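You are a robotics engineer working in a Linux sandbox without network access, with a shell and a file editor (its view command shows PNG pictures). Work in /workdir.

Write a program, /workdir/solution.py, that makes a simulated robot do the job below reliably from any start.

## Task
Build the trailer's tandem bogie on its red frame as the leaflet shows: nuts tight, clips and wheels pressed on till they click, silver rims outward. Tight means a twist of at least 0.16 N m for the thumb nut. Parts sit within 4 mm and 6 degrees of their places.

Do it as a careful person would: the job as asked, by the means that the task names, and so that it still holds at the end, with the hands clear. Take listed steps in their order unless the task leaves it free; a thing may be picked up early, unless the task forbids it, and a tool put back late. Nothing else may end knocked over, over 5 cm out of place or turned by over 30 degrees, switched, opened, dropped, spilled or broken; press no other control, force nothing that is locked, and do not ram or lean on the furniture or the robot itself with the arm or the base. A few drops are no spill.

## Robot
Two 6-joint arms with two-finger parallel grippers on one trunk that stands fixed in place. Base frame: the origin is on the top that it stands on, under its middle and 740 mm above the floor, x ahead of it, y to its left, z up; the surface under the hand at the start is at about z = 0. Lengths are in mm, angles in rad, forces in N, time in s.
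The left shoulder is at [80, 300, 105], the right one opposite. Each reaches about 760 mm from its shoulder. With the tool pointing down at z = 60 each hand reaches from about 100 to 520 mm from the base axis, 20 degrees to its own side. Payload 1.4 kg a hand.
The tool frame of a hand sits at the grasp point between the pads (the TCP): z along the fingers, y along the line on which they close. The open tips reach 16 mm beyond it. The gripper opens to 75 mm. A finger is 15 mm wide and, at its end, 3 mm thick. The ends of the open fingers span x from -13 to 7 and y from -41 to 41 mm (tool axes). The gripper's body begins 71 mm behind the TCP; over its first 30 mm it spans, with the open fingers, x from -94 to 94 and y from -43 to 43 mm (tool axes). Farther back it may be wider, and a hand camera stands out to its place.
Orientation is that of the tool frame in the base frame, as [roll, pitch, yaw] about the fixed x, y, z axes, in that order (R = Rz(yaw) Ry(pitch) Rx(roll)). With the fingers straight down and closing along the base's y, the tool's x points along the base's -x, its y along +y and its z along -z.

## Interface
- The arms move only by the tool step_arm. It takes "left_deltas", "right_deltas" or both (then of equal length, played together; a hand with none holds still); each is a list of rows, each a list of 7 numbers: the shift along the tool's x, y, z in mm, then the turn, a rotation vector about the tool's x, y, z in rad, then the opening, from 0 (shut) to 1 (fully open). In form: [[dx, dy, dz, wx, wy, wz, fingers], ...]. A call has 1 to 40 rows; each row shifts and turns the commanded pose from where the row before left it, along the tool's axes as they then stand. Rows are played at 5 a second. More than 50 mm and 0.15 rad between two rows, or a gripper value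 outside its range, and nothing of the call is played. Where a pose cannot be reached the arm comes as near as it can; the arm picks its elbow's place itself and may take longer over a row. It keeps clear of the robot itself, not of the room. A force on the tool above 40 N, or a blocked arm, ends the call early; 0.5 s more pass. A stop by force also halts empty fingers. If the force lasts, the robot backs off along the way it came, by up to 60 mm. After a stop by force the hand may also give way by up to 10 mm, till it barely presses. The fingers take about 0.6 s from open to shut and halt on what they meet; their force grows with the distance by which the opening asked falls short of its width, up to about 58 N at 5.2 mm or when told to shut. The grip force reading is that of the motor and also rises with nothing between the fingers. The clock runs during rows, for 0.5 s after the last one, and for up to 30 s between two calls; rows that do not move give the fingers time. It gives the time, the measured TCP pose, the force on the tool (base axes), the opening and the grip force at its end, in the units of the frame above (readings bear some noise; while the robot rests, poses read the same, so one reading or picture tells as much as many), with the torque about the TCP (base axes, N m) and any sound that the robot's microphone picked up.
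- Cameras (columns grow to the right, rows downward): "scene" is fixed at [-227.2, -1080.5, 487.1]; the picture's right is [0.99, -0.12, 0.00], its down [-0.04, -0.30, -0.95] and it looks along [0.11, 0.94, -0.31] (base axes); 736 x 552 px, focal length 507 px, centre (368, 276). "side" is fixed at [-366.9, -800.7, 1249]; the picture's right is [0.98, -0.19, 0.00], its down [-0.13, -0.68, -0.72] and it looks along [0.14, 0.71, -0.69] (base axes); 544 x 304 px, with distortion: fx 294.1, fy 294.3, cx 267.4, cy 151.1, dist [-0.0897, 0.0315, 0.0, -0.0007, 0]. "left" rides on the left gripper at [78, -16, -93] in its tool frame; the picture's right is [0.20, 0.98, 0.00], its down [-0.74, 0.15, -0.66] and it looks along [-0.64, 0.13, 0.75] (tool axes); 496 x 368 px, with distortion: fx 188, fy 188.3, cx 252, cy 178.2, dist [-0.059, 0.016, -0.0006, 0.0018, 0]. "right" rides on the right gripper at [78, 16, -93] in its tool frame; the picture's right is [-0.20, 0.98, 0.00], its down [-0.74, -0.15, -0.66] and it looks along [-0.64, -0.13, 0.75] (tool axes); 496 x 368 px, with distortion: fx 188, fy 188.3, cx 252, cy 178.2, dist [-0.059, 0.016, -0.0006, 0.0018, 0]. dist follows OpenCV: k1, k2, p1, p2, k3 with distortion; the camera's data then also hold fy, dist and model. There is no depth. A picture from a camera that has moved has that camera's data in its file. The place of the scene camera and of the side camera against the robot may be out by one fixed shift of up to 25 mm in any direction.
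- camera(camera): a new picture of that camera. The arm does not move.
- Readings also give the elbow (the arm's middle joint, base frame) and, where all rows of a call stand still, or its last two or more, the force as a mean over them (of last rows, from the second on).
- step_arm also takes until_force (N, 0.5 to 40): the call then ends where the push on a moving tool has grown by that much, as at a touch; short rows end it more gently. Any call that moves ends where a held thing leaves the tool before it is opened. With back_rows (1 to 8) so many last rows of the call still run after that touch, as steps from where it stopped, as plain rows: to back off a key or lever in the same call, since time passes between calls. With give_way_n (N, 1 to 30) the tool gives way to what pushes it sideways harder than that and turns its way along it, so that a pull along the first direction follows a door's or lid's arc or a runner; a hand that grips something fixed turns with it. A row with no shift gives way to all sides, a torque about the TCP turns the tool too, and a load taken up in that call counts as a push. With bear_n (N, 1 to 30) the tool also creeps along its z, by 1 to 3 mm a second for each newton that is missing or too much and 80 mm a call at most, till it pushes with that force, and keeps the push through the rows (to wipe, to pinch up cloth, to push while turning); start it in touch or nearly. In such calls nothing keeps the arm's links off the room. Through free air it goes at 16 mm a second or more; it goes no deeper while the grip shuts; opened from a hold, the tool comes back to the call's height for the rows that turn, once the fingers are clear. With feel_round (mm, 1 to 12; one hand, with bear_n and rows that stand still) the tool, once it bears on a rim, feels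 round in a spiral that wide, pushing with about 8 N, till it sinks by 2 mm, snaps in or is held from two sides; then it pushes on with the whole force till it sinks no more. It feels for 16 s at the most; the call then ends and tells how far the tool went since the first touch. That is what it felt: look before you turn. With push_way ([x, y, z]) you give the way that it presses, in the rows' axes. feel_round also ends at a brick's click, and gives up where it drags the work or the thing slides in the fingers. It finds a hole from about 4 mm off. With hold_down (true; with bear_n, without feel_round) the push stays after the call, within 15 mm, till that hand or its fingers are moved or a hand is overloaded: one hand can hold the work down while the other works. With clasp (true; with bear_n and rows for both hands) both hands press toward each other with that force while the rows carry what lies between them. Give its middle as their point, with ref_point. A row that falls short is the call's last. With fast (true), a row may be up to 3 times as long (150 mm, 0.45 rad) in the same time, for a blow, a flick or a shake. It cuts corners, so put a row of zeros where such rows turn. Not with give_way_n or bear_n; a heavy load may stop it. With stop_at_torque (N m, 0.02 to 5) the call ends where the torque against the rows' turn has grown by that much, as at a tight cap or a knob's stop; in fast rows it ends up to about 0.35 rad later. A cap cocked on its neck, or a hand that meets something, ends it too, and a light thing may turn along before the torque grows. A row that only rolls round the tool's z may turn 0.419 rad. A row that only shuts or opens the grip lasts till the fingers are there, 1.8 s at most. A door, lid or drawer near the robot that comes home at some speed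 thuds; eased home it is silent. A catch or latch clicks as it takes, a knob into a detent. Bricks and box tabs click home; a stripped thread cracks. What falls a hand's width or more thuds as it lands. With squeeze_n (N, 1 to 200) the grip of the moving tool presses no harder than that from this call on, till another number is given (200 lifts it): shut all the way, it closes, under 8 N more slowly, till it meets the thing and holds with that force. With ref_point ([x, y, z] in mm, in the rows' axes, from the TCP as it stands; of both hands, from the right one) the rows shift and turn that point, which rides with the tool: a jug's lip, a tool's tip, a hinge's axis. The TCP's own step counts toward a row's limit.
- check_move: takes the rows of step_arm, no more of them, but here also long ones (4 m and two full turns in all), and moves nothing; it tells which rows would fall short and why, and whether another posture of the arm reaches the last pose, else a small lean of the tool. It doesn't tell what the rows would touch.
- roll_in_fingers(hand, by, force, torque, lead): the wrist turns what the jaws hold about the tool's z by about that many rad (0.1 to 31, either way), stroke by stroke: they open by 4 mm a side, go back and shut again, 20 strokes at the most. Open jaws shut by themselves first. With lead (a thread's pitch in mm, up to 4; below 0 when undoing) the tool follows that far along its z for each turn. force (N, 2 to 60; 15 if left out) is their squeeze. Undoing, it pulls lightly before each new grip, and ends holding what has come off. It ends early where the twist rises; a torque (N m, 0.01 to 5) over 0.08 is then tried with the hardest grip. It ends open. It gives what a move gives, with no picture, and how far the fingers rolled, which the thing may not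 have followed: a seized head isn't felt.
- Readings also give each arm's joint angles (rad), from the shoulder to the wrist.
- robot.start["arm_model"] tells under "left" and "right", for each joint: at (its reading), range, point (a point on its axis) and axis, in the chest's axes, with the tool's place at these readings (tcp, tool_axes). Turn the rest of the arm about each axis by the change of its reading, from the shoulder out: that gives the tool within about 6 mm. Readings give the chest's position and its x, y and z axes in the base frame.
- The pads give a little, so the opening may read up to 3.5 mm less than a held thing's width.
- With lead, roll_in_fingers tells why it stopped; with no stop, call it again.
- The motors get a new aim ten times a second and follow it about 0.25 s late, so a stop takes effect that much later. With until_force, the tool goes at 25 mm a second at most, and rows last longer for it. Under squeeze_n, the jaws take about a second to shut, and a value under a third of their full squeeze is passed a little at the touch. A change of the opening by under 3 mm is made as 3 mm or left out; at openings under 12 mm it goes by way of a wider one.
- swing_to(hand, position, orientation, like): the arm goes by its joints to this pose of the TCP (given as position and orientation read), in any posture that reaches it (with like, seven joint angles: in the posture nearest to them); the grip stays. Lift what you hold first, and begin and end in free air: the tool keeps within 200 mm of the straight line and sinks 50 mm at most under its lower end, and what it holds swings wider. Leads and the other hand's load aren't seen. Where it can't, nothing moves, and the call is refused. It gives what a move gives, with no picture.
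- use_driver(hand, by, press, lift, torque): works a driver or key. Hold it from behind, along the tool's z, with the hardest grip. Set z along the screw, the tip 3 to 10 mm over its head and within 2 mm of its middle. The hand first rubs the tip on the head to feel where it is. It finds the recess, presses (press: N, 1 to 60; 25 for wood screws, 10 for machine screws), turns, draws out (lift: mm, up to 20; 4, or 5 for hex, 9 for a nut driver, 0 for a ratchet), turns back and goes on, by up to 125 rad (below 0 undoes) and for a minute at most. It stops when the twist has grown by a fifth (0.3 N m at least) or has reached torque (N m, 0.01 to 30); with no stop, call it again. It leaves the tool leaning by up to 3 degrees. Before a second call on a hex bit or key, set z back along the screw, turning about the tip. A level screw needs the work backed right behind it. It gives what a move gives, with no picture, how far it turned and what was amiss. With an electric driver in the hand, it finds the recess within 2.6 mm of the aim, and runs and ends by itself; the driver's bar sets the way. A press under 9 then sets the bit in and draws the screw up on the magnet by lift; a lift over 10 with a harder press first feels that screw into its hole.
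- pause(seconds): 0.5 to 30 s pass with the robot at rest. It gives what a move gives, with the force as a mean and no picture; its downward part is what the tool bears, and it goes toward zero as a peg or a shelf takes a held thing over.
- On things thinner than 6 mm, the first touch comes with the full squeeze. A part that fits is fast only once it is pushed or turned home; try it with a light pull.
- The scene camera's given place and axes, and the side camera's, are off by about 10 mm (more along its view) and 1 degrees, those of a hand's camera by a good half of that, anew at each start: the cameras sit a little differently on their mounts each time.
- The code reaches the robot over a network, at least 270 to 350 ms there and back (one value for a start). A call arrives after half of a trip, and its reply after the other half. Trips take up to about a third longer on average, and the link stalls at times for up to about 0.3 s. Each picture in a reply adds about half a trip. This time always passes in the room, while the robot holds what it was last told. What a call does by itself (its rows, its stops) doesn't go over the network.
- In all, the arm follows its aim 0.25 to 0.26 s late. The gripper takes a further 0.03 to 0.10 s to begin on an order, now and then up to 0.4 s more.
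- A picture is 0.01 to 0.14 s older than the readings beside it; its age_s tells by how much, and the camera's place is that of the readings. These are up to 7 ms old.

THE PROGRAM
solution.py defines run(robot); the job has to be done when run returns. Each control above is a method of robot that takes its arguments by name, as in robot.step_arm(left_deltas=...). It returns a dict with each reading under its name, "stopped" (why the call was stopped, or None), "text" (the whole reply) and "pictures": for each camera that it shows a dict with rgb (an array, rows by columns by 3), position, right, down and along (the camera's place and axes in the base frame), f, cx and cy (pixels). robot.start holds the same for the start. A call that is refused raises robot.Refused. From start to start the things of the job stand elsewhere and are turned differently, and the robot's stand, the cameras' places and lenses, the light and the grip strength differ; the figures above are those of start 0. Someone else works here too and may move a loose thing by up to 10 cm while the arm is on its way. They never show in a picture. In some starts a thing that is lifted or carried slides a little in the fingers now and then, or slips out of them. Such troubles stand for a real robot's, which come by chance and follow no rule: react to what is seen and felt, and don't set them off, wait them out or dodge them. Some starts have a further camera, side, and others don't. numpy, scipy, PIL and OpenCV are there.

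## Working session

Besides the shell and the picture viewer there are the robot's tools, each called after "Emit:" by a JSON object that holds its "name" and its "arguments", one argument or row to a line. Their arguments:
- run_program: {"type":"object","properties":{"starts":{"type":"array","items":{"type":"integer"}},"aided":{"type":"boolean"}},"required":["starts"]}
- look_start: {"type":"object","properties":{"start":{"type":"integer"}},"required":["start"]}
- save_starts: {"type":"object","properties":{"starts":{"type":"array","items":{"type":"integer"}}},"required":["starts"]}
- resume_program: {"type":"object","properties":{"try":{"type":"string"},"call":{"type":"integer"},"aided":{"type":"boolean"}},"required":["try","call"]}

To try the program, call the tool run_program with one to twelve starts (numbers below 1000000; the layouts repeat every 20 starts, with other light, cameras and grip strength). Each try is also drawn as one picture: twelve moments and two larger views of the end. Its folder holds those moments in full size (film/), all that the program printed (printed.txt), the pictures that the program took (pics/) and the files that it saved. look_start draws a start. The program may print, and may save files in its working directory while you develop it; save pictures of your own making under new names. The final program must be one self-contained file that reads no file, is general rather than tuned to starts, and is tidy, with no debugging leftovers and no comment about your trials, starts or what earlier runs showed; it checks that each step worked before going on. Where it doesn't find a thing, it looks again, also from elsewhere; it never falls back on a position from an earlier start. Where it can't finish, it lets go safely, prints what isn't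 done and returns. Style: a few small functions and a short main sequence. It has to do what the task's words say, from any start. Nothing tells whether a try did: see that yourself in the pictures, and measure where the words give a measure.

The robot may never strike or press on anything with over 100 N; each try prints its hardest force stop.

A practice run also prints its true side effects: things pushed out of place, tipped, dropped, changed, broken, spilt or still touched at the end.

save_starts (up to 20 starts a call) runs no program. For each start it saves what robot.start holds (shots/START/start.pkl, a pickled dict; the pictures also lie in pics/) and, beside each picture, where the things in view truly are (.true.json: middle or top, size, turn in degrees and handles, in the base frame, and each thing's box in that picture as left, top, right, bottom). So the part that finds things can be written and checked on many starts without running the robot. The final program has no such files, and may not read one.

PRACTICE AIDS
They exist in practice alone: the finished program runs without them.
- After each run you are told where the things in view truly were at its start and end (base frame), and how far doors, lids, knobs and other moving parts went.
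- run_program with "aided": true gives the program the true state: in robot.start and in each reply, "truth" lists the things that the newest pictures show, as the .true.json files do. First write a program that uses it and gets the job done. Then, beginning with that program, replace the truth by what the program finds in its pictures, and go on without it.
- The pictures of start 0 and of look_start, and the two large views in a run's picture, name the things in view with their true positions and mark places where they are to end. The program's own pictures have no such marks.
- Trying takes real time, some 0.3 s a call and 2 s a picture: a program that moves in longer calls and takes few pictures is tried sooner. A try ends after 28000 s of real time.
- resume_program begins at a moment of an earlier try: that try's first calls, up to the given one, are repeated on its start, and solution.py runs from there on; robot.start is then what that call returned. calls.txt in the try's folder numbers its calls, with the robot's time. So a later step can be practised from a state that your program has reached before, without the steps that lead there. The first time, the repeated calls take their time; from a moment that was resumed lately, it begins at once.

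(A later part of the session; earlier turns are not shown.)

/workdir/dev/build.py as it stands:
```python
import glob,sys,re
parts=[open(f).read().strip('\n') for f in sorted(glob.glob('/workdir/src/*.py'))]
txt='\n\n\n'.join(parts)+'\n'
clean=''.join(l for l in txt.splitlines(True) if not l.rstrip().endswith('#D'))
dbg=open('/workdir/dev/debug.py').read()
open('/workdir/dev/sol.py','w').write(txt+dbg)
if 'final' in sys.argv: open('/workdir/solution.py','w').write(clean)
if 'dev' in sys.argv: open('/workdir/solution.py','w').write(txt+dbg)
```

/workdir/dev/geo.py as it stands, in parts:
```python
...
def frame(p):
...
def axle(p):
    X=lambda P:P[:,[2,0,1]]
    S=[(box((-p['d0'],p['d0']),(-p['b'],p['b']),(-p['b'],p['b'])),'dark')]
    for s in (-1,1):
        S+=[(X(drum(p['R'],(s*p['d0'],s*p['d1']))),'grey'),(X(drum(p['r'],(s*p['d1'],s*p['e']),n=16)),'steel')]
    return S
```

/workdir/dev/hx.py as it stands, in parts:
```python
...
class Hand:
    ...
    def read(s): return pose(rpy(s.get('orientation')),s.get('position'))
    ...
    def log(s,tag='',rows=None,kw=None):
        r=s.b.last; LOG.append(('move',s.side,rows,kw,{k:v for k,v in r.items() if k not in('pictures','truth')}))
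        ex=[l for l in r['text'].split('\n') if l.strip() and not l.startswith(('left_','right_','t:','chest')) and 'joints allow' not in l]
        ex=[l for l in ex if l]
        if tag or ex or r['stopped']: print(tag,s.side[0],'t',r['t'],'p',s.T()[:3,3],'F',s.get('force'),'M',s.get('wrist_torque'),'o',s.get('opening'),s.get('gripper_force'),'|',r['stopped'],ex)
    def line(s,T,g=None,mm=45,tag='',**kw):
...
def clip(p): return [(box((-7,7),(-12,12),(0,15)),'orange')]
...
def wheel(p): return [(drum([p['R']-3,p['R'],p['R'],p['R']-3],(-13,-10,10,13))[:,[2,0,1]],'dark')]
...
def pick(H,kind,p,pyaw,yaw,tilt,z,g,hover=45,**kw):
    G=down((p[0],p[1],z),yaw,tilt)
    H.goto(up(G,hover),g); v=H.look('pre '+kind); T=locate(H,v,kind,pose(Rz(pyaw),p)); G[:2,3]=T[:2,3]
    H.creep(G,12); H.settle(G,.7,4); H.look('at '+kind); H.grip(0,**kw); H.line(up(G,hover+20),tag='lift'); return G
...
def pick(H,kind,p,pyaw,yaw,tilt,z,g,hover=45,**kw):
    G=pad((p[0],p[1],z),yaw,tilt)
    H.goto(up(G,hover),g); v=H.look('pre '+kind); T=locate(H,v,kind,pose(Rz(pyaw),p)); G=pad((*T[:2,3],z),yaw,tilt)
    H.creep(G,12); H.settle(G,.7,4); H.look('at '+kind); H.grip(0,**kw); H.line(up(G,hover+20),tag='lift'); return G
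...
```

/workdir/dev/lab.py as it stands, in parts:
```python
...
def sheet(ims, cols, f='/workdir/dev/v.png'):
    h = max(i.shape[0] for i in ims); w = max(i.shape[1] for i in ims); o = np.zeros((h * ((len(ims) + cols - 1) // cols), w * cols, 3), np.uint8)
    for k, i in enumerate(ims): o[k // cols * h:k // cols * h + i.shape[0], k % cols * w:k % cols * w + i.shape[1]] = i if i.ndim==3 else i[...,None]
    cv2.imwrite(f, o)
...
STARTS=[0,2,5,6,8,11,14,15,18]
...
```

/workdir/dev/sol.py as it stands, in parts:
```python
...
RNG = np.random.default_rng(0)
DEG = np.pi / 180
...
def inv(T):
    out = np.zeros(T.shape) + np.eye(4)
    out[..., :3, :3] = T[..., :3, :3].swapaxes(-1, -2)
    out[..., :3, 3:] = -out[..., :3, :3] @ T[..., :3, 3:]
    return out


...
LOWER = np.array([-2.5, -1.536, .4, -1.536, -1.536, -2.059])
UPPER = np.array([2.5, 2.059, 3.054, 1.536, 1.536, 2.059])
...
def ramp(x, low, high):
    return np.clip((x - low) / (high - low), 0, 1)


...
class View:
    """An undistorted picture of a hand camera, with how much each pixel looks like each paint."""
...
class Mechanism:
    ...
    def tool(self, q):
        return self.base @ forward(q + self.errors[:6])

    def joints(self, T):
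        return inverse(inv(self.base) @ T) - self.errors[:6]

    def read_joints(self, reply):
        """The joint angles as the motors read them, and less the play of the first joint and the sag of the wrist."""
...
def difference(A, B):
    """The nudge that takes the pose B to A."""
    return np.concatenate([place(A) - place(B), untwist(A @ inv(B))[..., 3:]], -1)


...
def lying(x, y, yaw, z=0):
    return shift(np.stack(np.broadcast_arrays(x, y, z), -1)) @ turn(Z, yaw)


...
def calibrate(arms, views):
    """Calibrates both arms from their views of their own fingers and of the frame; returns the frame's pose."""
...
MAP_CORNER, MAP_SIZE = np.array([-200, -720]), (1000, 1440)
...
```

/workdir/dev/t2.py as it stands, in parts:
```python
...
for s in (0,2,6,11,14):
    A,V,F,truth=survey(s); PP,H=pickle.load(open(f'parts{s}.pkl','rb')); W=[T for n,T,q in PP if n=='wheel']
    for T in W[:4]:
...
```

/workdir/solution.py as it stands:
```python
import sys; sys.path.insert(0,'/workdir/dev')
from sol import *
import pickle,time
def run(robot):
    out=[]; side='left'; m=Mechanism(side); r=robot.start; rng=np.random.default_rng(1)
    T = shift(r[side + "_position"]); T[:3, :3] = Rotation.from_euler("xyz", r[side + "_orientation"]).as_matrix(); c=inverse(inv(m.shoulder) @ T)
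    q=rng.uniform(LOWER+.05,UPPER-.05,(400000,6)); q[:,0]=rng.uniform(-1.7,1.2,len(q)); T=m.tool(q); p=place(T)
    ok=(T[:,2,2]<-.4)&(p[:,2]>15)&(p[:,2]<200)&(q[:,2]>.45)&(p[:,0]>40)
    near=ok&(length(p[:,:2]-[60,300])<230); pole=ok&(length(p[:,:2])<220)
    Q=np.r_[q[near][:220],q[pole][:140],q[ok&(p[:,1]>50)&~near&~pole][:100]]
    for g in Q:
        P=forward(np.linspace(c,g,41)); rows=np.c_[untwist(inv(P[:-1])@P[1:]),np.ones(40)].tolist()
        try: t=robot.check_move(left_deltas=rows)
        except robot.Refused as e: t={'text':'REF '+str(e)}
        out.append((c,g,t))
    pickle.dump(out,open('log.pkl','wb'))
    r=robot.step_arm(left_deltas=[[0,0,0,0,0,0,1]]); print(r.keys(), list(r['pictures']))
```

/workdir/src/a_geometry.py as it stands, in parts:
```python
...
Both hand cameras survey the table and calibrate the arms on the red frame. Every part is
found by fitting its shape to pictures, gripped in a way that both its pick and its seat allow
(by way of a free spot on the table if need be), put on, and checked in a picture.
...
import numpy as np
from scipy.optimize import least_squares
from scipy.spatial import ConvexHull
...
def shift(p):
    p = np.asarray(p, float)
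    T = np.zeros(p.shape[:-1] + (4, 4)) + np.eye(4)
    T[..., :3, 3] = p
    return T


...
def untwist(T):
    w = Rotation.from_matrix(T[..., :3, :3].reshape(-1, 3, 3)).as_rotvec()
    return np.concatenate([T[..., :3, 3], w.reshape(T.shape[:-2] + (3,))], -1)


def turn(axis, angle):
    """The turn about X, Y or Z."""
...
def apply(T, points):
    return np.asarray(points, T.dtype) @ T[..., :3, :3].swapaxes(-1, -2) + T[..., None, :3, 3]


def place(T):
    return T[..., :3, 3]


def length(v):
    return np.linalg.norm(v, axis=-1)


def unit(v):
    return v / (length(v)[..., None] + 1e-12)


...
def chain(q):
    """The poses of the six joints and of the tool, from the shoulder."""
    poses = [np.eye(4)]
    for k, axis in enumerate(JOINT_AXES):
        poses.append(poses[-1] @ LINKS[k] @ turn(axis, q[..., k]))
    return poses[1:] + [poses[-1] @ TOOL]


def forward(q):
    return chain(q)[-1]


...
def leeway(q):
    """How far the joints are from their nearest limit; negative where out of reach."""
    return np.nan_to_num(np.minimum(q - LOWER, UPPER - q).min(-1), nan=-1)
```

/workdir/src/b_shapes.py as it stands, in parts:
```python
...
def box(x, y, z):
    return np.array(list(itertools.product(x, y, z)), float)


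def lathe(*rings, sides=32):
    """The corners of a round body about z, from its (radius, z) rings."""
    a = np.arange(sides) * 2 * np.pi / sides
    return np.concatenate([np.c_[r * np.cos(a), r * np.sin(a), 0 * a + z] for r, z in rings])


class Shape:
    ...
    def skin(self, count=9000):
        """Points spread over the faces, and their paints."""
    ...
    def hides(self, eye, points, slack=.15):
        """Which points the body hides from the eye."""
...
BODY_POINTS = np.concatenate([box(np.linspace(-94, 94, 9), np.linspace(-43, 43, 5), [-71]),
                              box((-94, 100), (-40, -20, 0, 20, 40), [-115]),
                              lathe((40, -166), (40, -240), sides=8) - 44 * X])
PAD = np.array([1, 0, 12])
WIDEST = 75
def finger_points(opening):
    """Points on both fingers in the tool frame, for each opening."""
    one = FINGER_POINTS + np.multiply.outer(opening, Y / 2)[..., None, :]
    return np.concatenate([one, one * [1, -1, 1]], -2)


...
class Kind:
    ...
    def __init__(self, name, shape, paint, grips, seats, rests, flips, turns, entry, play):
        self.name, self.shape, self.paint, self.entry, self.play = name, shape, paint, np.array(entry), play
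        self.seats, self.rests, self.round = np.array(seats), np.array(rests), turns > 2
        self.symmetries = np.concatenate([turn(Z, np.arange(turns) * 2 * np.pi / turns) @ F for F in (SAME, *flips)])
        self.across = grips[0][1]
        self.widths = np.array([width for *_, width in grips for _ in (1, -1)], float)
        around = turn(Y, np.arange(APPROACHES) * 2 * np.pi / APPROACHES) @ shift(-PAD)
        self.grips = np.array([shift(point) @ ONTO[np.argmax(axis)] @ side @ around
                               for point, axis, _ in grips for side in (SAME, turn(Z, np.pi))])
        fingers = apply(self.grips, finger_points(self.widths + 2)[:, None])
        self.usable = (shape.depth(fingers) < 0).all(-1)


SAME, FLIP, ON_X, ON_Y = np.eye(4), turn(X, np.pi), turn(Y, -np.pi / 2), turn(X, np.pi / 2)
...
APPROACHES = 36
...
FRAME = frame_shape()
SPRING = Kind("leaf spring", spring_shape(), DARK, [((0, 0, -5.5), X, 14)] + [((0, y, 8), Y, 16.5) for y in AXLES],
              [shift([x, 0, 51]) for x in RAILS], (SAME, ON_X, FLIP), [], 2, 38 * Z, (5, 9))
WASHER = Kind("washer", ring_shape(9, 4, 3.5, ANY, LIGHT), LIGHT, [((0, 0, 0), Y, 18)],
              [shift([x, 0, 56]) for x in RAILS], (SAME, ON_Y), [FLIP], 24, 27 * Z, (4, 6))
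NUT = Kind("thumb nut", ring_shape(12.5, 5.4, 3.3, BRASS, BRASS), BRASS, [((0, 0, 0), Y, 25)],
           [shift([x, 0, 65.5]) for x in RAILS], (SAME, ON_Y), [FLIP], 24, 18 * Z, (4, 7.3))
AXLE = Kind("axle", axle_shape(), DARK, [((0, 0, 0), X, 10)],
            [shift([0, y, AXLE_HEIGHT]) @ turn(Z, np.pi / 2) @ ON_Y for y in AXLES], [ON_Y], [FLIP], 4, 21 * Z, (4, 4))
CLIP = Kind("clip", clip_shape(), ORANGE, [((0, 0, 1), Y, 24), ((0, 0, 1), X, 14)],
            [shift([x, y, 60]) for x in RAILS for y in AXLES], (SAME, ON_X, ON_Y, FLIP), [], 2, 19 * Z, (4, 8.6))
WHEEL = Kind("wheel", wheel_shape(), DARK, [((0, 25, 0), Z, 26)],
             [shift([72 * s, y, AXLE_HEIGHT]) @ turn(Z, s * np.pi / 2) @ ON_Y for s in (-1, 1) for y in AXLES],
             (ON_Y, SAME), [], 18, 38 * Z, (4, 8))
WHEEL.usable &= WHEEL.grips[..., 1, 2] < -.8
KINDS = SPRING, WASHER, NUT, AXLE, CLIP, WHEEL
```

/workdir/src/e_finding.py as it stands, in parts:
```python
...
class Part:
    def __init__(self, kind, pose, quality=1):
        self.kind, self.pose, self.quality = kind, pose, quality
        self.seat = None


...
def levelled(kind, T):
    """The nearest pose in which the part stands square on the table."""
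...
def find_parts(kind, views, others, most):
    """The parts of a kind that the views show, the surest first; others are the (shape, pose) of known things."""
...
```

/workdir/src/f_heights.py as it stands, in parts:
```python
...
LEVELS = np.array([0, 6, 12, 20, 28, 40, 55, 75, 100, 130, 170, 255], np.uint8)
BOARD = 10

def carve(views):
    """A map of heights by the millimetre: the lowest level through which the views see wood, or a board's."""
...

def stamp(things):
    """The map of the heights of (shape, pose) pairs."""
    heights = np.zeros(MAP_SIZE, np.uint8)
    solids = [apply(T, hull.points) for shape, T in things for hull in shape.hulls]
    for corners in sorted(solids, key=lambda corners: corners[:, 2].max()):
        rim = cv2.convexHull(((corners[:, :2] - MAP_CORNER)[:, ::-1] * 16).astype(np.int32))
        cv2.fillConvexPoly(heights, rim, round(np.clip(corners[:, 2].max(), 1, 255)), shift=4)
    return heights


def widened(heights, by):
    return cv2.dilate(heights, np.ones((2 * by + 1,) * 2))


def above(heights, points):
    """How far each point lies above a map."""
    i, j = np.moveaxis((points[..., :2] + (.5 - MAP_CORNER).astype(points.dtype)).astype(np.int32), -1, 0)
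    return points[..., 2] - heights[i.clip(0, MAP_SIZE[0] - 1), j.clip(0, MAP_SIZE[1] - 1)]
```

```bash
cd /workdir; python - <<'E'
def sub(f,a,b):
    s=open(f).read(); assert a in s,(f,a); open(f,'w').write(s.replace(a,b))
sub('src/b_shapes.py',"((0, y, 8), Y, 16.5)","((0, y, 9.2), Y, 16.5)")
sub('src/b_shapes.py',"WHEEL.usable &=","SPRING.usable[2:] &= SPRING.grips[2:, :, 2, 2] < .3\nWHEEL.usable &=")
E
cat >> src/f_heights.py <<'E'


class Room:
    """The heights of the known things, and of everything with a small and with a wide margin."""

    def __init__(self, terrain, things):
        self.known = stamp(things)
        self.near = widened(np.maximum(terrain, self.known), 3)
        self.wide = widened(self.near, 9)

    def crowding(self, tools, opening):
        """By how much the fingers must stay above these tool poses, and what the closeness of things costs."""
        tools = tools.astype(np.float32)
        fingers = apply(tools, np.concatenate([finger_points(opening), finger_points(opening + CLEARANCE)], -2))
        lift = (1 - above(self.known, fingers)).max(-1).clip(0)
        close = (-above(self.near, fingers).min(-1) - lift).clip(0)
        body = apply(tools, BODY_POINTS)
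        tight = (12 - above(self.wide, body).min(-1) - lift).clip(0)
        return lift, np.where(above(self.known, body).min(-1) + lift > 3, close / 2.5 + tight / 4, np.inf)
E
sed -i 's/^BOARD = 10$/BOARD = 10\nCLEARANCE = 14/' src/f_heights.py
cat > src/g_motion.py <<'E'
# ---------------------------------------------------------------- moving

class Trouble(Exception):
    """A step didn't work."""


STIFFNESS = np.array([80, 80, 80, 10, 10, 10]) * 1000
PLAY = np.array([.25, .72, .6, .5, .47, .36]) * DEG
RISES = np.array([0, 2, 6, 12, 20, 30, 45, 60, 80, 100, 125])


def subdivided(path):
    """The joint angles along a path, near enough to one another for a row each."""
    out = [path[:1]]
    for a, b in zip(path, path[1:]):
        poses = forward(np.linspace(a, b, 9))
        steps = 8 * untwist(inv(poses[:-1]) @ poses[1:])
        rows = max(length(steps[:, :3]).max() / 35, length(steps[:, 3:]).max() / .14, abs(b - a).max() / .14)
        out.append(np.linspace(a, b, int(rows) + 2)[1:])
    return np.concatenate(out)


def to_segment(points, a, b):
    along = (((points - a) * (b - a)).sum(-1) / ((b - a) ** 2).sum(-1)).clip(0, 1)
    return length(points - a - along[..., None] * (b - a))


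class Arm(Mechanism):
    """One arm of the robot. Friction leaves each joint behind its aim, so the aim leads by the joint's play."""

    def __init__(self, robot, side):
        super().__init__(side)
        self.robot, self.fingers, self.sounds = robot, WIDEST, []
        self.part = self.held = self.width = None
        self.note(robot.start)
        self.aim = self.read

    @property
    def pose(self):
        return self.tool(self.q)

    def note(self, reply):
        self.read, self.q = self.read_joints(reply)
        self.opening, self.force, self.torque = (reply[f"{self.side}_{key}"] for key in ("opening", "force", "wrist_torque"))
        self.sounds.append(str(reply.get("heard", "")))

    def command(self, aims, **options):
        poses = forward(subdivided(np.array([self.aim, *aims])))
        rows = np.c_[untwist(inv(poses[:-1]) @ poses[1:]), np.full(len(poses) - 1, self.fingers / WIDEST)]
        for k in range(0, len(rows), 40):
            reply = self.robot.step_arm(**{self.side + "_deltas": rows[k:k + 40].tolist()}, **options)
            self.note(reply)
            if reply["stopped"] or "out of reach" in reply["text"]:
                self.aim = self.read
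                log("STOP", [line for line in reply["text"].split("\n") if " row " in line])  #D
                raise Trouble(reply["stopped"] or "the arm fell short")
        self.aim = aims[-1]

    def follow(self, path, **options):
        """Takes the joints through these angles."""
        lead, aims = self.aim - self.read, []
        for before, q in zip([self.q, *path], path):
            way = np.sign(q - before)
            sag = lead - lead.clip(-1.3 * PLAY, 1.3 * PLAY)
            moving = sag + way * np.maximum(way * (lead - sag), .75 * PLAY)
            lead = np.where(abs(q - before) > .07 * DEG, moving, sag + .7 * (lead - sag))
            aims.append(q + self.read - self.q + lead)
        self.command(aims, **options)

    def relax(self):
        """Stops pressing."""
        self.command(np.linspace(self.aim, self.read, 4)[1:])

    def grip(self, opening, squeeze=200):
        self.fingers = min(opening, WIDEST)
        self.command([self.aim], squeeze_n=squeeze)

    def look(self):
        reply = self.robot.camera(camera=self.side)
        self.sounds.append(str(reply.get("heard", "")))
        keep_picture(self, reply)  #D
        return View(self, reply["pictures"][self.side], self.q, self.opening)

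    def solved(self, T):
        q = self.joints(T)
        if (leeway(q) < 0).any():
            raise Trouble("a pose is out of reach")
        return q

    def settle(self, T, within=.8, tries=6):
        """Corrects till the pads are where a tool pose puts them."""
        for _ in range(tries):
            miss = difference(self.pose @ shift(PAD), T @ shift(PAD))
            if length(miss[:3]) < within and length(miss[3:]) < within * DEG:
                break
            self.follow([self.solved(T)])
        log("settle", _, miss[:3], miss[3:] / DEG, level=2)  #D

    def creep(self, T, way, step):
        """Goes straight along a direction to a tool pose, by small steps till it stalls; returns what is left."""
        left = [np.inf] * 3 + [(place(T) - place(self.pose)) @ way]
        while left[-1] > .7 and left[-1] < left[-4] - 1:
            self.follow([self.solved(shift(-way * max(left[-1] - step, 0)) @ T)])
            left.append((place(T) - place(self.pose)) @ way)
            log("creep", round(left[-1], 1), difference(self.pose, T)[:3] + way * left[-1], self.force, level=3)  #D
        return left[-1]

    def press(self, T, force):
        """Holds the hand's pose, and pushes on the pads with a force."""
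        q = self.solved(T)
        rates = place((self.tool(q + np.eye(6) * 1e-4) - self.tool(q)) @ shift(PAD)) * 1e4
        self.command([q + self.read - self.q + rates @ force / STIFFNESS])

    def folding(self, q):
        """The cost of the hand's coming near its own arm or the camera's pole."""
        poses = [self.base @ T for T in chain(q + self.errors[:6])]
        balls = apply(poses[-1], [place(self.mount), -90 * Z, 0 * Z])
        shoulder, elbow = place(poses[1])[..., None, :], place(poses[2])[..., None, :]
        gaps = np.min([to_segment(balls, shoulder, elbow), to_segment(balls, shoulder * [1, 1, 0], shoulder),
                       to_segment(balls, 0 * Z, 400 * Z)], 0)
        return ([85, 125, 100] - gaps).max(-1).clip(0) / 4

    def strain(self, tools, rise=30):
        """What it costs to take these tool poses and to rise from them; infinite out of reach."""
        q = self.joints(tools)
        margin = np.minimum(leeway(q), leeway(self.joints(shift(rise * Z) @ tools)))
        cost = 4 * ramp(margin, 18 * DEG, 3 * DEG) ** 2 + 6 * (1 + tools[..., 2, 2]) + self.folding(q)
        return np.where(margin > 3 * DEG, cost, np.inf)

    def extent(self):
        """Points on the hand and on what it holds, in the tool frame."""
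        load = [apply(self.held, self.part.kind.shape.skin(150)[0])] if self.part else []
        return np.concatenate([finger_points(max(self.opening, self.fingers))[::2], BODY_POINTS, *load]).astype(np.float32)

    def riser(self, room, T):
        """The joint angles straight up from a tool pose, till the hand is clear or the arm reaches no higher."""
        needed = 20 - above(room.wide, apply(T, self.extent())).min()
        q = self.joints(shift(RISES[:np.searchsorted(RISES, needed) + 1, None] * Z) @ T)
        return q[np.cumprod(leeway(q) > DEG) > 0]

    def route(self, room, end):
        """A way by the joints, bent upward as far as the room asks."""
        bends = -abs(RNG.standard_normal((48, 2, 6))) * [0, 1, 1, 1, 0, 0] * np.linspace(0, .5, 48)[:, None, None]
        corners = np.linspace(self.q, end, 7)[[0, 1, 5, 6]] + np.pad(bends, ((0, 0), (1, 1), (0, 0)))
        corners[:, 1:3] = corners[:, 1:3].clip(LOWER + .04, UPPER - .04)
        q = np.concatenate([np.linspace(corners[:, k], corners[:, k + 1], n, axis=1) for k, n in enumerate((9, 26, 9))], 1)
        lack = (20 - above(room.wide, apply(self.tool(q).astype(np.float32), self.extent())).min(-1)).clip(0)
        cost = (lack + 4 * self.folding(q)).mean(1) + abs(np.diff(corners, axis=1)).sum((1, 2)) / 2
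        log("route", cost.argmin(), lack[cost.argmin()].max().round(), level=2 if lack[cost.argmin()].max() < 15 else 1)  #D
        return corners[cost.argmin(), 1:]

    def rise(self, room):
        path = self.riser(room, self.pose)[1:]
        if len(path):
            self.follow(path)

    def travel(self, room, T, opening=None):
        """Goes straight up, over everything, and straight down to a tool pose."""
        self.solved(T)
        self.rise(room)
        self.fingers = self.fingers if opening is None else min(opening, WIDEST)
        down = np.r_[[self.joints(T)], self.riser(room, T)[1:]][::-1]
        self.follow([*self.route(room, down[0]), *down[1:]])
E
cat > src/h_bench.py <<'E'
# ---------------------------------------------------------------- what is known of the table

SURVEY = np.array([[20, -20, 110, 80, -5, -10], [45, 25, 65, 75, 0, -80], [45, -15, 115, 80, 30, -110],
                   [-20, -30, 120, 65, 0, -80], [-35, -5, 95, 80, 0, -85], [-25, 5, 90, 75, -10, 65],
                   [-40, -15, 85, 80, -45, 90], [-45, 5, 105, 80, -55, 100], [-15, 15, 90, 70, -45, 90],
                   [25, 0, 110, 55, -35, 100], [35, 20, 75, 75, -10, 100]]) * DEG
PARK = np.array([-70, -20, 112, 80, 0, 0]) * DEG


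def mirrored(arm, q):
    """The right arm's joint angles as they are for this arm."""
    return q * [-arm.sign, 1, 1, 1, -arm.sign, -arm.sign]


def survey(arm):
    """Pictures of the arm's half of the table, the first three with open fingers."""
    views = []
    for k, q in enumerate(SURVEY):
        arm.fingers = WIDEST * (1 if k < 3 else .5 if k < 4 else 0)
        arm.follow([mirrored(arm, q)])
        views.append(arm.look())
    arm.follow(mirrored(arm, np.array([SURVEY[0], PARK])))
    return views


class Bench:
    """The arms, the frame, the parts and the heights of everything else."""

    def __init__(self, robot):
        self.arms = Arm(robot, "left"), Arm(robot, "right")
        self.arms[1].follow(mirrored(self.arms[1], np.array([SURVEY[0], PARK])))
        views = survey(self.arms[0]) + survey(self.arms[1])
        self.frame = calibrate(self.arms, views)
        self.parts, self.shunned, self.mistaken, self.busy = [], [], [], None
        for kind in (WHEEL, AXLE, SPRING, CLIP, NUT, WASHER):
            self.search(kind, views)
        self.terrain = carve(views)
        self.forget([(FRAME, self.frame)], 14, 0)
        for part in self.parts:
            self.forget([(part.kind.shape, part.pose)], *((20, 22) if part.kind is WHEEL else (7, 0)))

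    def forget(self, things, margin, left):
        """Takes known things out of the terrain."""
        gone = (widened(stamp(things), margin) > 0) & (self.terrain != BOARD)
        self.terrain[gone] = np.minimum(self.terrain[gone], left)

    def things(self, but=None):
        carried = [arm.part for arm in self.arms] + [but]
        return [(FRAME, self.frame)] + [(part.kind.shape, part.pose) for part in self.parts if part not in carried]

    def room(self, but=None):
        return Room(self.terrain, self.things(but))

    def near(self, point, but=None):
        """The known things that may hide something near a point."""
        return [(shape, T) for shape, T in self.things(but) if length(place(T) - point) < shape.radius + 90]

    def loose(self, kind):
        return [part for part in self.parts if part.kind is kind and part.seat is None]

    def free_seats(self, kind):
        return [k for k in range(len(kind.seats)) if not any(p.kind is kind and p.seat == k for p in self.parts)]

    def missing(self, kind):
        return len(kind.seats) - sum(part.kind is kind for part in self.parts)

    def search(self, kind, views):
        """Adds as many of the missing parts of a kind as the views show."""
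        found = find_parts(kind, views, self.things() + self.mistaken, self.missing(kind))
        self.parts += found
        for part in found:
            if kind is WHEEL:
                turn_silver_up(part, views, self.near(place(part.pose), part))
            log("found", kind.name, show(part.pose), round(part.quality, 2))  #D

    def use(self, arm):
        """Parks the other arm."""
        if self.busy not in (None, arm):
            room = self.room()
            self.busy.rise(room)
            self.busy.follow(self.busy.route(room, mirrored(self.busy, PARK)))
        self.busy = arm

    def move_frame(self, T):
        self.frame = T
        for part in self.parts:
            if part.seat is not None:
                part.pose = T @ part.kind.seats[part.seat]
E
cat >> src/e_finding.py <<'E'


HUB, TYRE = lathe((9, 13), (13, 13), (17, 13), sides=16), lathe((27, 13), (31, 13))


def shine(T, views, screens):
    """How much more than a plain one the hub on a wheel's +z side stands out from its tyre; 0 where unseen."""
    total, weight = 0, .02
    for view in views:
        eye, tones = place(inv(T) @ view.pose), []
        for points in apply(T, HUB), apply(T, TYRE):
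            cells = view.cells(apply(inv(view.pose), points))
            seen = view.clear.ravel()[cells] & (points[:, 2] > min(T[2, 3] - 24, 24))
            for shape, pose in screens:
                seen &= ~shape.hides(place(inv(pose) @ view.pose), apply(inv(pose), points), -3)
            tones.append(np.log(view.rgb.reshape(-1, 3)[cells[seen]].mean(1) + 6))
        if min(map(len, tones)) > 24:
            w = ramp(unit(eye)[2], .25, .7) * (150 / length(eye)) ** 2
            total, weight = total + w * (np.median(tones[0]) - np.median(tones[1]) - .45), weight + w
    return total / weight


def turn_silver_up(part, views, screens):
    """Turns a wheel's pose so that its z points out of the silver rim."""
    front, back = shine(part.pose, views, screens), shine(part.pose @ FLIP, views, screens)
    log("shine", round(front, 2), round(back, 2), show(part.pose))  #D
    part.pose = part.pose if front > back else part.pose @ FLIP
E
cat > dev/debug.py <<'E'


import os, pickle, time
np.set_printoptions(precision=1, suppress=True, linewidth=200)
LEVEL = 1
CALLS = [0]
LOGFILE = [None]


def log(*a, level=1):
    if LOGFILE[0] is not None:
        print(f"[{CALLS[0]}]" + " " * level, *a, file=LOGFILE[0], flush=True)
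    elif level <= LEVEL:
        print(*a)


def show(T):
    return f"({T[0, 3]:.1f},{T[1, 3]:.1f},{T[2, 3]:.1f} yaw {np.degrees(np.arctan2(T[1, 0], T[0, 0])):.0f} z {T[:3, 2].round(2).tolist()})"


def keep_picture(arm, reply):
    pass
E
python dev/build.py; cd dev; cat > t.py <<'E'
from lab import *
sol.LEVEL=0
for s in STARTS:
    A,V,F,truth=survey(s); PP,H=pickle.load(open(f'parts{s}.pkl','rb')); W=[T for n,T,q in PP if n=='wheel']; out=[]
    for T in sorted(W,key=lambda T:-T[1,3]):
        T=T if T[1,2]>0 else T@FLIP; sc=[(WHEEL.shape,O) for O in W if length(place(O)-place(T))>1]+[(FRAME,F)]
        out.append(f'y{T[1,3]:.0f}: +{shine(T,V,sc):.2f} -{shine(T@FLIP,V,sc):.2f}'.replace('+-','+ -').replace('--','- -'))
    print(s,' | '.join(out))
E
OMP_NUM_THREADS=1 python t.py
```

```text
0 y325: +0.60 - -0.26 | y268: +0.00 - -0.20 | y-118: + -0.10 - -0.11 | y-169: +0.00 -0.38
2 y142: +0.70 - -0.29 | y96: + -0.10 - -0.04 | y-294: + -0.17 -0.00 | y-345: + -0.44 -0.58
5 y291: +0.64 -0.00 | y233: +0.00 - -0.21 | y-145: + -0.17 -0.11 | y-193: +0.00 -0.42
6 y208: +0.47 -0.00 | y159: +0.32 - -0.08 | y-287: + -0.09 -0.00 | y-346: + -0.35 -0.44
8 y227: +0.61 -0.00 | y168: +0.19 - -0.32 | y-252: + -0.12 -0.13 | y-300: + -0.48 -0.18
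11 y207: +0.63 -0.00 | y151: +0.24 - -0.30 | y-165: + -0.14 -0.21 | y-218: +0.00 -0.39
14 y315: +0.50 - -0.44 | y263: +0.39 - -0.31 | y-147: + -0.12 -0.15 | y-201: +0.00 -0.27
15 y114: +0.70 - -0.29 | y63: + -0.07 - -0.16 | y-374: + -0.16 - -0.11 | y-427: + -0.45 -0.00
18 y150: +0.52 -0.00 | y101: +0.16 - -0.27 | y-325: + -0.15 -0.02 | y-380: + -0.36 -0.36
```

```bash
cd /workdir; cat > src/i_planning.py <<'E'
# ---------------------------------------------------------------- choosing grips

DOWN = turn(Y, np.pi)
RELAY = 12
TOPPLES = {-2: 3, -1: .7, 0: 0, 1: .7, 2: 3}


def hand_costs(bench, arm, room, tools, widths, play):
    """What it costs to grip or let go at a row of tool poses, and the poses, raised where the fingers need it."""
    cost, tools = arm.strain(tools), tools.copy()
    for other, T in bench.shunned:
        alike = (length(place(tools) - place(T)) < 25) & ((tools[:, :3, :3] * T[:3, :3]).sum((1, 2)) > 2.93)
        cost += 8 * (alike & (other is arm))
    k = np.isfinite(cost)
    lift, crowding = room.crowding(tools[k], np.broadcast_to(widths, cost.shape)[k])
    cost[k] += np.where(lift <= play, crowding + lift / 3, np.inf)
    tools[k, 2, 3] += lift
    return cost, tools


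def grip_costs(bench, arm, room, kind, poses, grips, widths, usable, play):
    """For each pose of a part and each grip: the cost and the tool pose of the best way that its symmetry allows."""
    tools = poses[:, None, None, None] @ kind.symmetries[:, None, None] @ grips
    cost = np.full(tools.shape[:-2], np.inf)
    k = usable & (tools[..., 2, 2] < -.35) & (abs(tools[..., 2, 1]) < .6)
    cost[k], tools[k] = hand_costs(bench, arm, room, tools[k], np.broadcast_to(widths[:, None], k.shape)[k], play)
    cost += 25 * tools[..., 2, 1] ** 2
    best = cost.argmin(1)[:, None]
    return np.take_along_axis(cost, best, 1)[:, 0], np.take_along_axis(tools, best[..., None, None], 1)[:, 0]


def seat_costs(bench, arm, room, kind, seats, grips, widths, usable):
    """The same for mounting a part, which has to come to its seat from the right side."""
    poses = bench.frame @ kind.seats[seats]
    cost, tools = grip_costs(bench, arm, room, kind, poses, grips, widths, usable, kind.play[1] - 2)
    for k, pose in enumerate(poses):
        cost[k] += arm.strain(shift(entry(kind, pose)) @ tools[k], 10) * (1 if kind is CLIP else .5)
    return cost, tools


def entry(kind, seat):
    """From a seat to where a part begins its way onto it."""
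    return kind.entry * (seat[:3, 2] if kind is WHEEL else Z)


def free_spots(room, radius):
    """Bare places on the table, well apart, the roomiest and most central first."""
    gaps = cv2.distanceTransform((room.near == 0).astype(np.uint8), cv2.DIST_L2, 5)
    points = box(np.arange(150, 470, 10), np.arange(-360, 361, 10), [0])
    gap = gaps[tuple((points[:, :2] - MAP_CORNER).astype(int).T)]
    merit = gap.clip(0, radius + 50) * 3 - length(points - 270 * X) / 2
    spots = []
    for point in points[np.argsort(-merit)][gap[np.argsort(-merit)] > radius + 14]:
        if len(spots) < 8 and all(length(point - other) > 85 for other in spots):
            spots.append(point)
    return np.array(spots).reshape(-1, 3)


class Plan:
    """What each grip on a part of some kind still costs on its way to each free seat, if need be by way of the table."""

    def __init__(self, bench, kind, arms):
        self.bench, self.kind, self.seats, self.arms = bench, kind, bench.free_seats(kind), arms
        self.room, self.stops = bench.room(), np.zeros((0, 4, 4))
        mounting = kind.usable & (np.arange(len(kind.grips)) < 2)[:, None]
        self.onward = np.stack([seat_costs(bench, arm, self.room, kind, self.seats, kind.grips, kind.widths, mounting)[0]
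                                for arm in arms], 1)

    def pick_costs(self, arm, room, poses):
        kind = self.kind
        return grip_costs(self.bench, arm, room, kind, poses, kind.grips, kind.widths, kind.usable, kind.play[0])

    def add_stops(self):
        """Allows for setting the part down, and gripping it anew."""
        kind, stops, risks = self.kind, [], []
        for spot, (k, rest) in itertools.product(free_spots(self.room, kind.shape.radius), enumerate(kind.rests)):
            flat = kind.round and abs(rest[2, 2]) > .9
            poses = lying(*spot[:2], np.arange(0, 360, 360 if flat else 20) * DEG) @ levelled(kind, rest)
            stops.append(poses)
            risks += [RELAY + (0 if k == 0 else 20 if kind.round else 4)] * len(poses)
        if stops:
            picks = np.stack([np.concatenate([self.pick_costs(arm, self.room, poses)[0] for poses in stops])
                              for arm in self.arms], 1)
            drops = np.min([np.roll(picks, k, -1) + cost for k, cost in self.topples().items()], 0)
            for _ in range(3):
                self.values = (picks + self.onward[:, None]).min((2, 3, 4)) + risks
                self.onward = np.minimum(self.onward, (drops + self.values[..., None, None, None]).min(1))
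            self.stops = np.concatenate(stops)

    def topples(self):
        """By how many steps of approach a part may be let go aslant, and at what cost."""
        return {0: 0} if self.kind in (WHEEL, AXLE) else TOPPLES


def choose_pick(bench, kind):
    """The part, arm, tool pose and width of the best next pick."""
    plan, parts = Plan(bench, kind, bench.arms), bench.loose(kind)
    picks = [[plan.pick_costs(arm, bench.room(part), grippable(part)[None]) for arm in bench.arms] for part in parts]
    costs = np.array([[cost[0] + (arm is not bench.busy) * .3 for (cost, _), arm in zip(row, bench.arms)] for row in picks])

    def pairs():
        totals = (costs[:, None] + plan.onward).clip(0, 1000)
        best = totals.min((2, 3, 4))
        return totals, sorted(zip(*linear_sum_assignment(best)), key=lambda pair: best[pair]), best

    totals, chosen, best = pairs()
    if best[chosen[0]] > RELAY + 5:
        plan.add_stops()
        totals, chosen, best = pairs()
    p, s = chosen[0]
    log("choose", kind.name, [round(best[c], 1) for c in chosen], "stops", len(plan.stops))  #D
    if best[p, s] >= 1000:
        raise Trouble(f"no grip leads the {kind.name} to its place")
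    a, g, k = np.unravel_index(totals[p, s].argmin(), totals.shape[2:])
    parts[p].bound = plan.seats[s]
    return parts[p], bench.arms[a], picks[p][a][1][0, g, k], kind.widths[g]


def grippable(part):
    """A part's pose as the fingers will make it: an axle rolls till its bar stands square."""
    if part.kind is not AXLE:
        return part.pose
    return part.pose @ turn(Z, np.arctan2(-part.pose[2, 0], part.pose[2, 1]))


def choose_drop(bench, arm, mounting=True):
    """Where the held part goes: its seat and the tool pose there, or None and a tool pose over the table."""
    part, grip, width = arm.part, inv(arm.held), np.array([arm.width])
    kind, room = part.kind, bench.room()
    direct, tool = seat_costs(bench, arm, room, kind, [part.bound], grip[None, None], width,
                              mounting and arm.width == kind.widths[0])
    if direct.item() < RELAY + 5:
        return part.bound, tool[0, 0, 0]
    plan = Plan(bench, kind, bench.arms)
    plan.add_stops()
    if len(plan.stops):
        steps, extra = np.array(list(plan.topples().items())).T
        grips = grip @ shift(PAD) @ turn(Y, steps * 2 * np.pi / APPROACHES) @ shift(-PAD)
        cost, tools = grip_costs(bench, arm, room, kind, plan.stops, grips[None], width, True, 8)
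        cost = cost[:, 0] + extra + plan.values[plan.seats.index(part.bound), :, None].clip(0, 500)
        n, k = np.unravel_index(cost.argmin(), cost.shape)
        log("drop", round(direct.item(), 1), round(cost[n, k], 1), show(plan.stops[n]), steps[k])  #D
        if cost[n, k] < direct.item():
            return None, tools[n, 0, k]
    if np.isinf(direct.item()):
        raise Trouble(f"no place for the {kind.name}")
    return part.bound, tool[0, 0, 0]


def viewpoint(bench, arm, point, radius, wanted, earlier):
    """A tool pose from which the camera sees a point well: from about a wanted side, and not as before."""
    room = bench.room()
    yaw, tilt, gap = box(np.arange(0, 360, 15) * DEG, np.arange(-30, 46, 15) * DEG, (0, 25, 60)).T
    tools = shift(point) @ turn(Z, yaw) @ DOWN @ turn(Y, tilt) @ shift(-np.outer(gap + 45 + .6 * radius, Z) - 10 * X)
    cost, tools = hand_costs(bench, arm, room, shift(-12 * Z) @ tools, WIDEST - CLEARANCE, 0)
    tools = shift(12 * Z) @ tools
    sights = unit(place(tools @ arm.mount) - point)
    rays = point + sights[:, None] * np.arange(radius + 10, 150, 5)[:, None]
    cost = cost + gap / 25 - 8 * sights @ wanted + 5 * (above(room.known, rays) < 0).any(1)
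    for view in earlier:
        cost += 8 * ramp(sights @ unit(place(view.pose) - point), .7, 1)
    if np.isinf(cost.min()):
        raise Trouble("no view of it")
    return tools[cost.argmin()]


def choose_stroke(bench, nut):
    """The arm and the tool poses for the longest easy clockwise stroke on a nut."""
    room, options = bench.room(nut), []
    for arm, tilt in itertools.product(bench.arms, np.arange(-40, 41, 10) * DEG):
        tools = shift(place(nut.pose)) @ turn(Z, -np.arange(96) * STROKE_STEP) @ DOWN @ turn(Y, tilt) @ shift(-PAD)
        cost, _ = hand_costs(bench, arm, room, tools, NUT.widths[0], 0)
        good = (cost[1:] < 6.5) & (cost[:-1] < 6.5) & (abs(np.diff(arm.joints(tools), axis=0)).max(1) < .5)
        for first in range(48):
            steps = min(np.argmin(np.r_[good[first:], False]), 28)
            merit = np.log(steps + 1e-3) * 3 - cost[first:first + steps + 1].mean() - 4 * abs(tilt) - .3 * (arm is not bench.busy)
            options.append((merit, steps, arm, tools[first:first + steps + 1]))
    _, steps, arm, tools = max(options, key=lambda option: option[0])
    log("stroke", arm.side, steps, round(_, 1), show(tools[0]))  #D
    if steps < 3:
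        raise Trouble("no room to turn the nut")
    return arm, tools


STROKE_STEP = 7.5 * DEG


def choose_pinch(bench, wheel):
    """The arm and tool pose that have one finger outside a wheel and the other behind the spring, beside the axle."""
    flip, tilt, aside = box((0, np.pi), np.arange(-50, 51, 5) * DEG, (13.2, 15, 17)).T
    middle = bench.frame @ WHEEL.seats[wheel.seat] @ shift(-15.5 * Z) @ turn(Y, flip + np.pi / 2) @ turn(X, np.pi / 2)
    tools = middle @ turn(Y, tilt) @ shift(-np.outer(aside, X) - 9 * Z)
    room = bench.room()
    costs = np.array([hand_costs(bench, arm, room, tools, WIDEST - CLEARANCE, 0)[0] + aside / 2 + 3 * abs(tilt)
                      + (arm is not bench.busy) for arm in bench.arms])
    a, k = np.unravel_index(costs.argmin(), costs.shape)
    log("pinch", bench.arms[a].side, round(costs.min(), 1), round(tilt[k] / DEG), aside[k], show(tools[k]))  #D
    if np.isinf(costs.min()):
        raise Trouble("no room to press the wheel on")
    return bench.arms[a], tools[k]
E
python - <<'E'
import re
def sub(f,a,b):
    s=open(f).read(); assert a in s,(f,a); open(f,'w').write(s.replace(a,b))
sub('src/a_geometry.py',"import least_squares","import least_squares, linear_sum_assignment")
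sub('src/b_shapes.py',"shape, paint, np.array(entry), play","shape, paint, entry, play")
for n in (38,27,18,21,19): sub('src/b_shapes.py',f"{n} * Z, (",f"{n}, (")
sub('src/e_finding.py',"        self.seat = None\n","        self.seat = self.bound = None\n        self.views = []\n")
E
python dev/build.py; cd dev; cat > plan.py <<'E'
from lab import *
sol.LEVEL=int(sys.argv[2]) if len(sys.argv)>2 else 0
K={k.name:k for k in KINDS}
def offline(s):
    A,V,F,truth=survey(s); PP,H=pickle.load(open(f'parts{s}.pkl','rb')); b=Bench.__new__(Bench); b.arms=[]
    for a in A:
        a.__class__=Arm; a.part=a.held=None; a.q=mirrored(a,PARK); b.arms.append(a)
    b.frame=F; b.parts=[Part(K[n],T,q) for n,T,q in PP]; b.shunned=[]; b.mistaken=[]; b.busy=None; b.terrain=carve(V)
    b.forget([(FRAME, b.frame)], 14, 0)
    for part in b.parts:
        b.forget([(part.kind.shape, part.pose)], *((20, 22) if part.kind is WHEEL else (7, 0)))
        if part.kind is WHEEL and (part.pose[1,2]>0)!=(part.pose[1,3]>0): part.pose=part.pose@FLIP
    return b
def tl(T): return round(np.degrees(np.arccos(-T[2,2])))
if __name__=='__main__':
  for s in (STARTS[int(sys.argv[1][1])::2] if sys.argv[1][0]=='h' else [int(sys.argv[1])]):
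    b=offline(s); print('START',s); t0=time.time()
    for kind in KINDS:
        out=[]; t=time.time()
        for n in range(10):
            if not b.free_seats(kind): break
            try:
                part,arm,tool,w=choose_pick(b,kind); b.busy=arm; arm.part,arm.held,arm.width=part,inv(tool)@grippable(part),w
                seat,T=choose_drop(b,arm); arm.part=None; out.append(f'{arm.side[0]}{tl(tool)}>{tl(T)}'+('*' if seat is None else ''))
                if seat is None: part.pose=levelled(kind,T@arm.held)
                else:
                    part.seat=seat; b.move_frame(b.frame)
                    if kind is NUT: a,ts=choose_stroke(b,part); out[-1]+=f' stroke {a.side[0]}{tl(ts[0])} {(len(ts)-1)*7.5}'
                    if kind is WHEEL: a,T=choose_pinch(b,part); out[-1]+=f' pinch {a.side[0]}{tl(T)}'
            except Trouble as e:
                out.append(str(e)); arm.part=None
                for p,k in zip(b.loose(kind),b.free_seats(kind)): p.seat=k
                b.move_frame(b.frame); break
        print(f'  {kind.name[:6]:6s} {time.time()-t:.1f}s',' | '.join(out))
E
OMP_NUM_THREADS=1 python plan.py 0 1
```

```text
START 0
choose leaf spring [np.float64(2.7), np.float64(3.3)] stops 0
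choose leaf spring [np.float64(3.0)] stops 0
  leaf s 0.0s l0>0 | l10>10
choose washer [np.float64(7.8), np.float64(8.3)] stops 0
choose washer [np.float64(8.3)] stops 0
  washer 0.1s l40>40 | l40>40
choose thumb nut [np.float64(38.1), np.float64(42.9)] stops 152
stroke left 28 9.3 (294.1,31.0,77.5 yaw -120 z [0.0, 0.0, -1.0])
choose thumb nut [np.float64(42.9)] stops 152
stroke right 28 8.7 (295.1,-37.3,77.5 yaw -37 z [-0.0, 0.0, -1.0])
  thumb  2.5s l30>30 stroke l0 210.0 | l30>30 stroke r0 210.0
choose axle [np.float64(1.1), np.float64(1.3)] stops 0
choose axle [np.float64(1.0)] stops 0
  axle   0.0s r10>10 | r0>0
choose clip [np.float64(4.1), np.float64(4.5), np.float64(11.1), np.float64(16.6)] stops 0
choose clip [np.float64(4.2), np.float64(10.8), np.float64(16.3)] stops 0/workdir/dev/plan.py:14: RuntimeWarning: invalid value encountered in arccos
  def tl(T): return round(np.degrees(np.arccos(-T[2,2])))
Traceback (most recent call last):
  File "/workdir/dev/plan.py", line 24, in <module>
    seat,T=choose_drop(b,arm); arm.part=None; out.append(f'{arm.side[0]}{tl(tool)}>{tl(T)}'+('*' if seat is None else ''))
                                                                                    ~~^^^
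  File "/workdir/dev/plan.py", line 14, in tl
    def tl(T): return round(np.degrees(np.arccos(-T[2,2])))
                      ~~~~~^^^^^^^^^^^^^^^^^^^^^^^^^^^^^^^^
ValueError: cannot convert float NaN to integer
```

```bash
cd /workdir/dev; python - <<'E'
import json,glob
for s in (0,2,8):
    t=json.load(open(glob.glob(f'/workdir/shots/{s}/pics/*scene.true.json')[0])); t=t if isinstance(t,list) else t.get('things',t)
    print([(x['name'],x.get('centre',x.get('middle')),x['size'],x.get('yaw')) for x in t if not any(k in x['name'] for k in('wheel','axle','washer','nut','spring','bogie frame'))])
E
cat > t.py <<'E'
from plan import *
b=offline(0); ims=[]
A,V,F,truth=survey(0)
# leaflet slope by plane sweep photo-consistency
g=np.moveaxis(np.mgrid[0:150:2.,-120:120:2.],0,-1)
for s in (0,2,8,11):
    A,V,F,truth=survey(s); best=[]
    for x0 in range(500,600,5):
      for a in range(45,90,5):
        for yw in range(-9,10,3):
          P=apply(lying(x0,0,yw*DEG),np.dstack([g[::3,::3,0]*np.cos(a*DEG),g[::3,::3,1],g[::3,::3,0]*np.sin(a*DEG)]).reshape(-1,3)); I=[];M=[]
          for v in V:
            c=v.cells(apply(inv(v.pose),P)); m=v.clear.ravel()[c]
            if m.mean()>.5: i=np.log(v.rgb.reshape(-1,3)[c][:,1]+6.); I.append(np.where(m,i-i[m].mean(),np.nan))
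          if len(I)>2: best.append((np.nanmean(np.nanvar(I,0))/np.nanvar(I),x0,a,yw))
    print(s,sorted(best)[:3])
E
OMP_NUM_THREADS=1 python t.py 2>/dev/null
```

```text
[]
[]
[]
0 [(np.float64(0.12617854942113843), 520, 60, 0), (np.float64(0.1383563419060512), 510, 55, 3), (np.float64(0.14280851790940335), 515, 60, 3)]
2 [(np.float64(0.12886606150394947), 500, 65, 3), (np.float64(0.161281808512642), 500, 65, 0), (np.float64(0.1867464422659295), 505, 65, 3)]
8 [(np.float64(0.07457190979832386), 570, 60, 0), (np.float64(0.11502747723669962), 570, 60, 3), (np.float64(0.1159393687894481), 565, 60, 0)]
11 [(np.float64(0.09946742853291568), 575, 60, -6), (np.float64(0.12517626225420084), 575, 60, -3), (np.float64(0.1329356654716901), 575, 60, -9)]
```

```bash
cd /workdir; python - <<'E'
def sub(f,a,b):
    s=open(f).read(); assert a in s,(f,a); open(f,'w').write(s.replace(a,b))
sub('src/f_heights.py','''def stamp(things):''','''def lean_leaflet(heights):
    """What stands tall at the back of the table is the leaflet, and it leans away."""
    back = heights[470 - MAP_CORNER[0]:, -340 - MAP_CORNER[1]:340 - MAP_CORNER[1]]
    tall = cv2.morphologyEx((back > 90).astype(np.uint8), cv2.MORPH_CLOSE, np.ones((5, 61)))
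    depth = np.maximum.accumulate(cv2.morphologyEx(tall, cv2.MORPH_OPEN, np.ones((5, 61)))).cumsum(0)
    back[depth > 0] = (8 + 2.1 * depth[depth > 0]).clip(0, 255)


def stamp(things):''')
sub('src/h_bench.py','''        self.terrain = carve(views)
        self.forget([(FRAME, self.frame)], 14, 0)
        for part in self.parts:
            self.forget([(part.kind.shape, part.pose)], *((20, 22) if part.kind is WHEEL else (7, 0)))

    def forget(self, things, margin, left):
        """Takes known things out of the terrain."""
        gone = (widened(stamp(things), margin) > 0) & (self.terrain != BOARD)
        self.terrain[gone] = np.minimum(self.terrain[gone], left)
''','''        self.terrain = carve(views)
        for shape, T in self.things():
            self.forget(shape, T)
        lean_leaflet(self.terrain)

    def forget(self, shape, T):
        """Takes a known thing and its shadow out of the terrain; a wheel leaves its cradle."""
        margin, left = (20, 22) if shape is WHEEL.shape else (14 if shape is FRAME else 7, 0)
        gone = (widened(stamp([(shape, T)]), margin) > 0) & (self.terrain != BOARD)
        self.terrain[gone] = np.minimum(self.terrain[gone], left)
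''')
sub('dev/plan.py','''    b.forget([(FRAME, b.frame)], 14, 0)
    for part in b.parts:
        b.forget([(part.kind.shape, part.pose)], *((20, 22) if part.kind is WHEEL else (7, 0)))
''','''    for x in b.things(): b.forget(*x)
    lean_leaflet(b.terrain)
    for part in b.parts:
''')
sub('dev/plan.py','np.arccos(-T[2,2])','np.arccos(min(1,-T[2,2]))')
E
python dev/build.py; cd dev; cat > t.py <<'E'
from plan import *
ims=[]
for s in (0,2,8,14):
    b=offline(s); H=b.room().near; im=cv2.applyColorMap((np.sqrt(H/255)*255).astype(np.uint8),cv2.COLORMAP_TURBO); ims.append(cv2.resize(im[900:200:-1,1340:150:-1],None,fx=.55,fy=.55,interpolation=cv2.INTER_AREA))
sheet(ims,2)
b=offline(0)
for p,k in zip(b.loose(SPRING),(0,1)): p.seat=k
b.move_frame(b.frame); a=b.arms[0]
for kind in (WASHER,CLIP):
  print(seat_costs(b,a,b.room(),kind,[0,1],kind.grips,kind.widths,kind.usable)[0][:,0,12:25])
  for p in b.loose(kind): print(show(p.pose),Plan(b,kind,b.arms).pick_costs(a,b.room(p),p.pose[None])[0][0,0,12:25])
E
OMP_NUM_THREADS=1 python t.py
```

```text
[[11.04  4.48  3.27  2.19  1.27  0.91  1.58  0.93  1.44  2.31  3.28 31.6  53.38]
 [ 5.9   4.48  3.24  2.19  1.27  0.53  0.66  0.79  1.19  1.99  3.28 34.83 54.41]]
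(407.4,551.1,4.5 yaw -43 z [0.0, 0.0, 1.0]) [  inf   inf  5.1  36.81 56.85 49.43 44.9  43.38 40.71 37.04  5.39   inf   inf]
(533.9,307.2,4.6 yaw 92 z [-0.0, -0.0, 1.0]) [  inf   inf  3.31  1.77  6.32  8.82 20.42 23.41 20.08  4.09  4.55   inf   inf]
[[9.28 7.55 5.98 4.59 3.11 4.56  inf  inf  inf  inf  inf  inf  inf]
 [9.28 7.55 5.98 4.59 3.45 2.57 6.58  inf  inf  inf  inf  inf  inf]]
(219.1,423.1,5.0 yaw -147 z [0.0, -0.0, 1.0]) [  inf   inf 68.25 28.41 20.03  1.2   0.    0.09  0.61  2.73   inf   inf   inf]
(276.7,457.1,5.5 yaw 127 z [-0.0, 0.0, 1.0]) [ inf  inf 8.96 1.55 0.48 0.09 0.   0.09 0.41 1.04 5.75  inf  inf]
(312.3,318.4,6.3 yaw 142 z [0.0, 0.0, 1.0]) [ inf  inf  inf  inf  inf  inf  inf 3.1  1.18 3.33  inf  inf  inf]
(595.9,335.9,6.8 yaw -45 z [-0.0, -0.0, 1.0]) [  inf   inf  1.52 15.27   inf   inf   inf   inf   inf   inf   inf   inf   inf]
```

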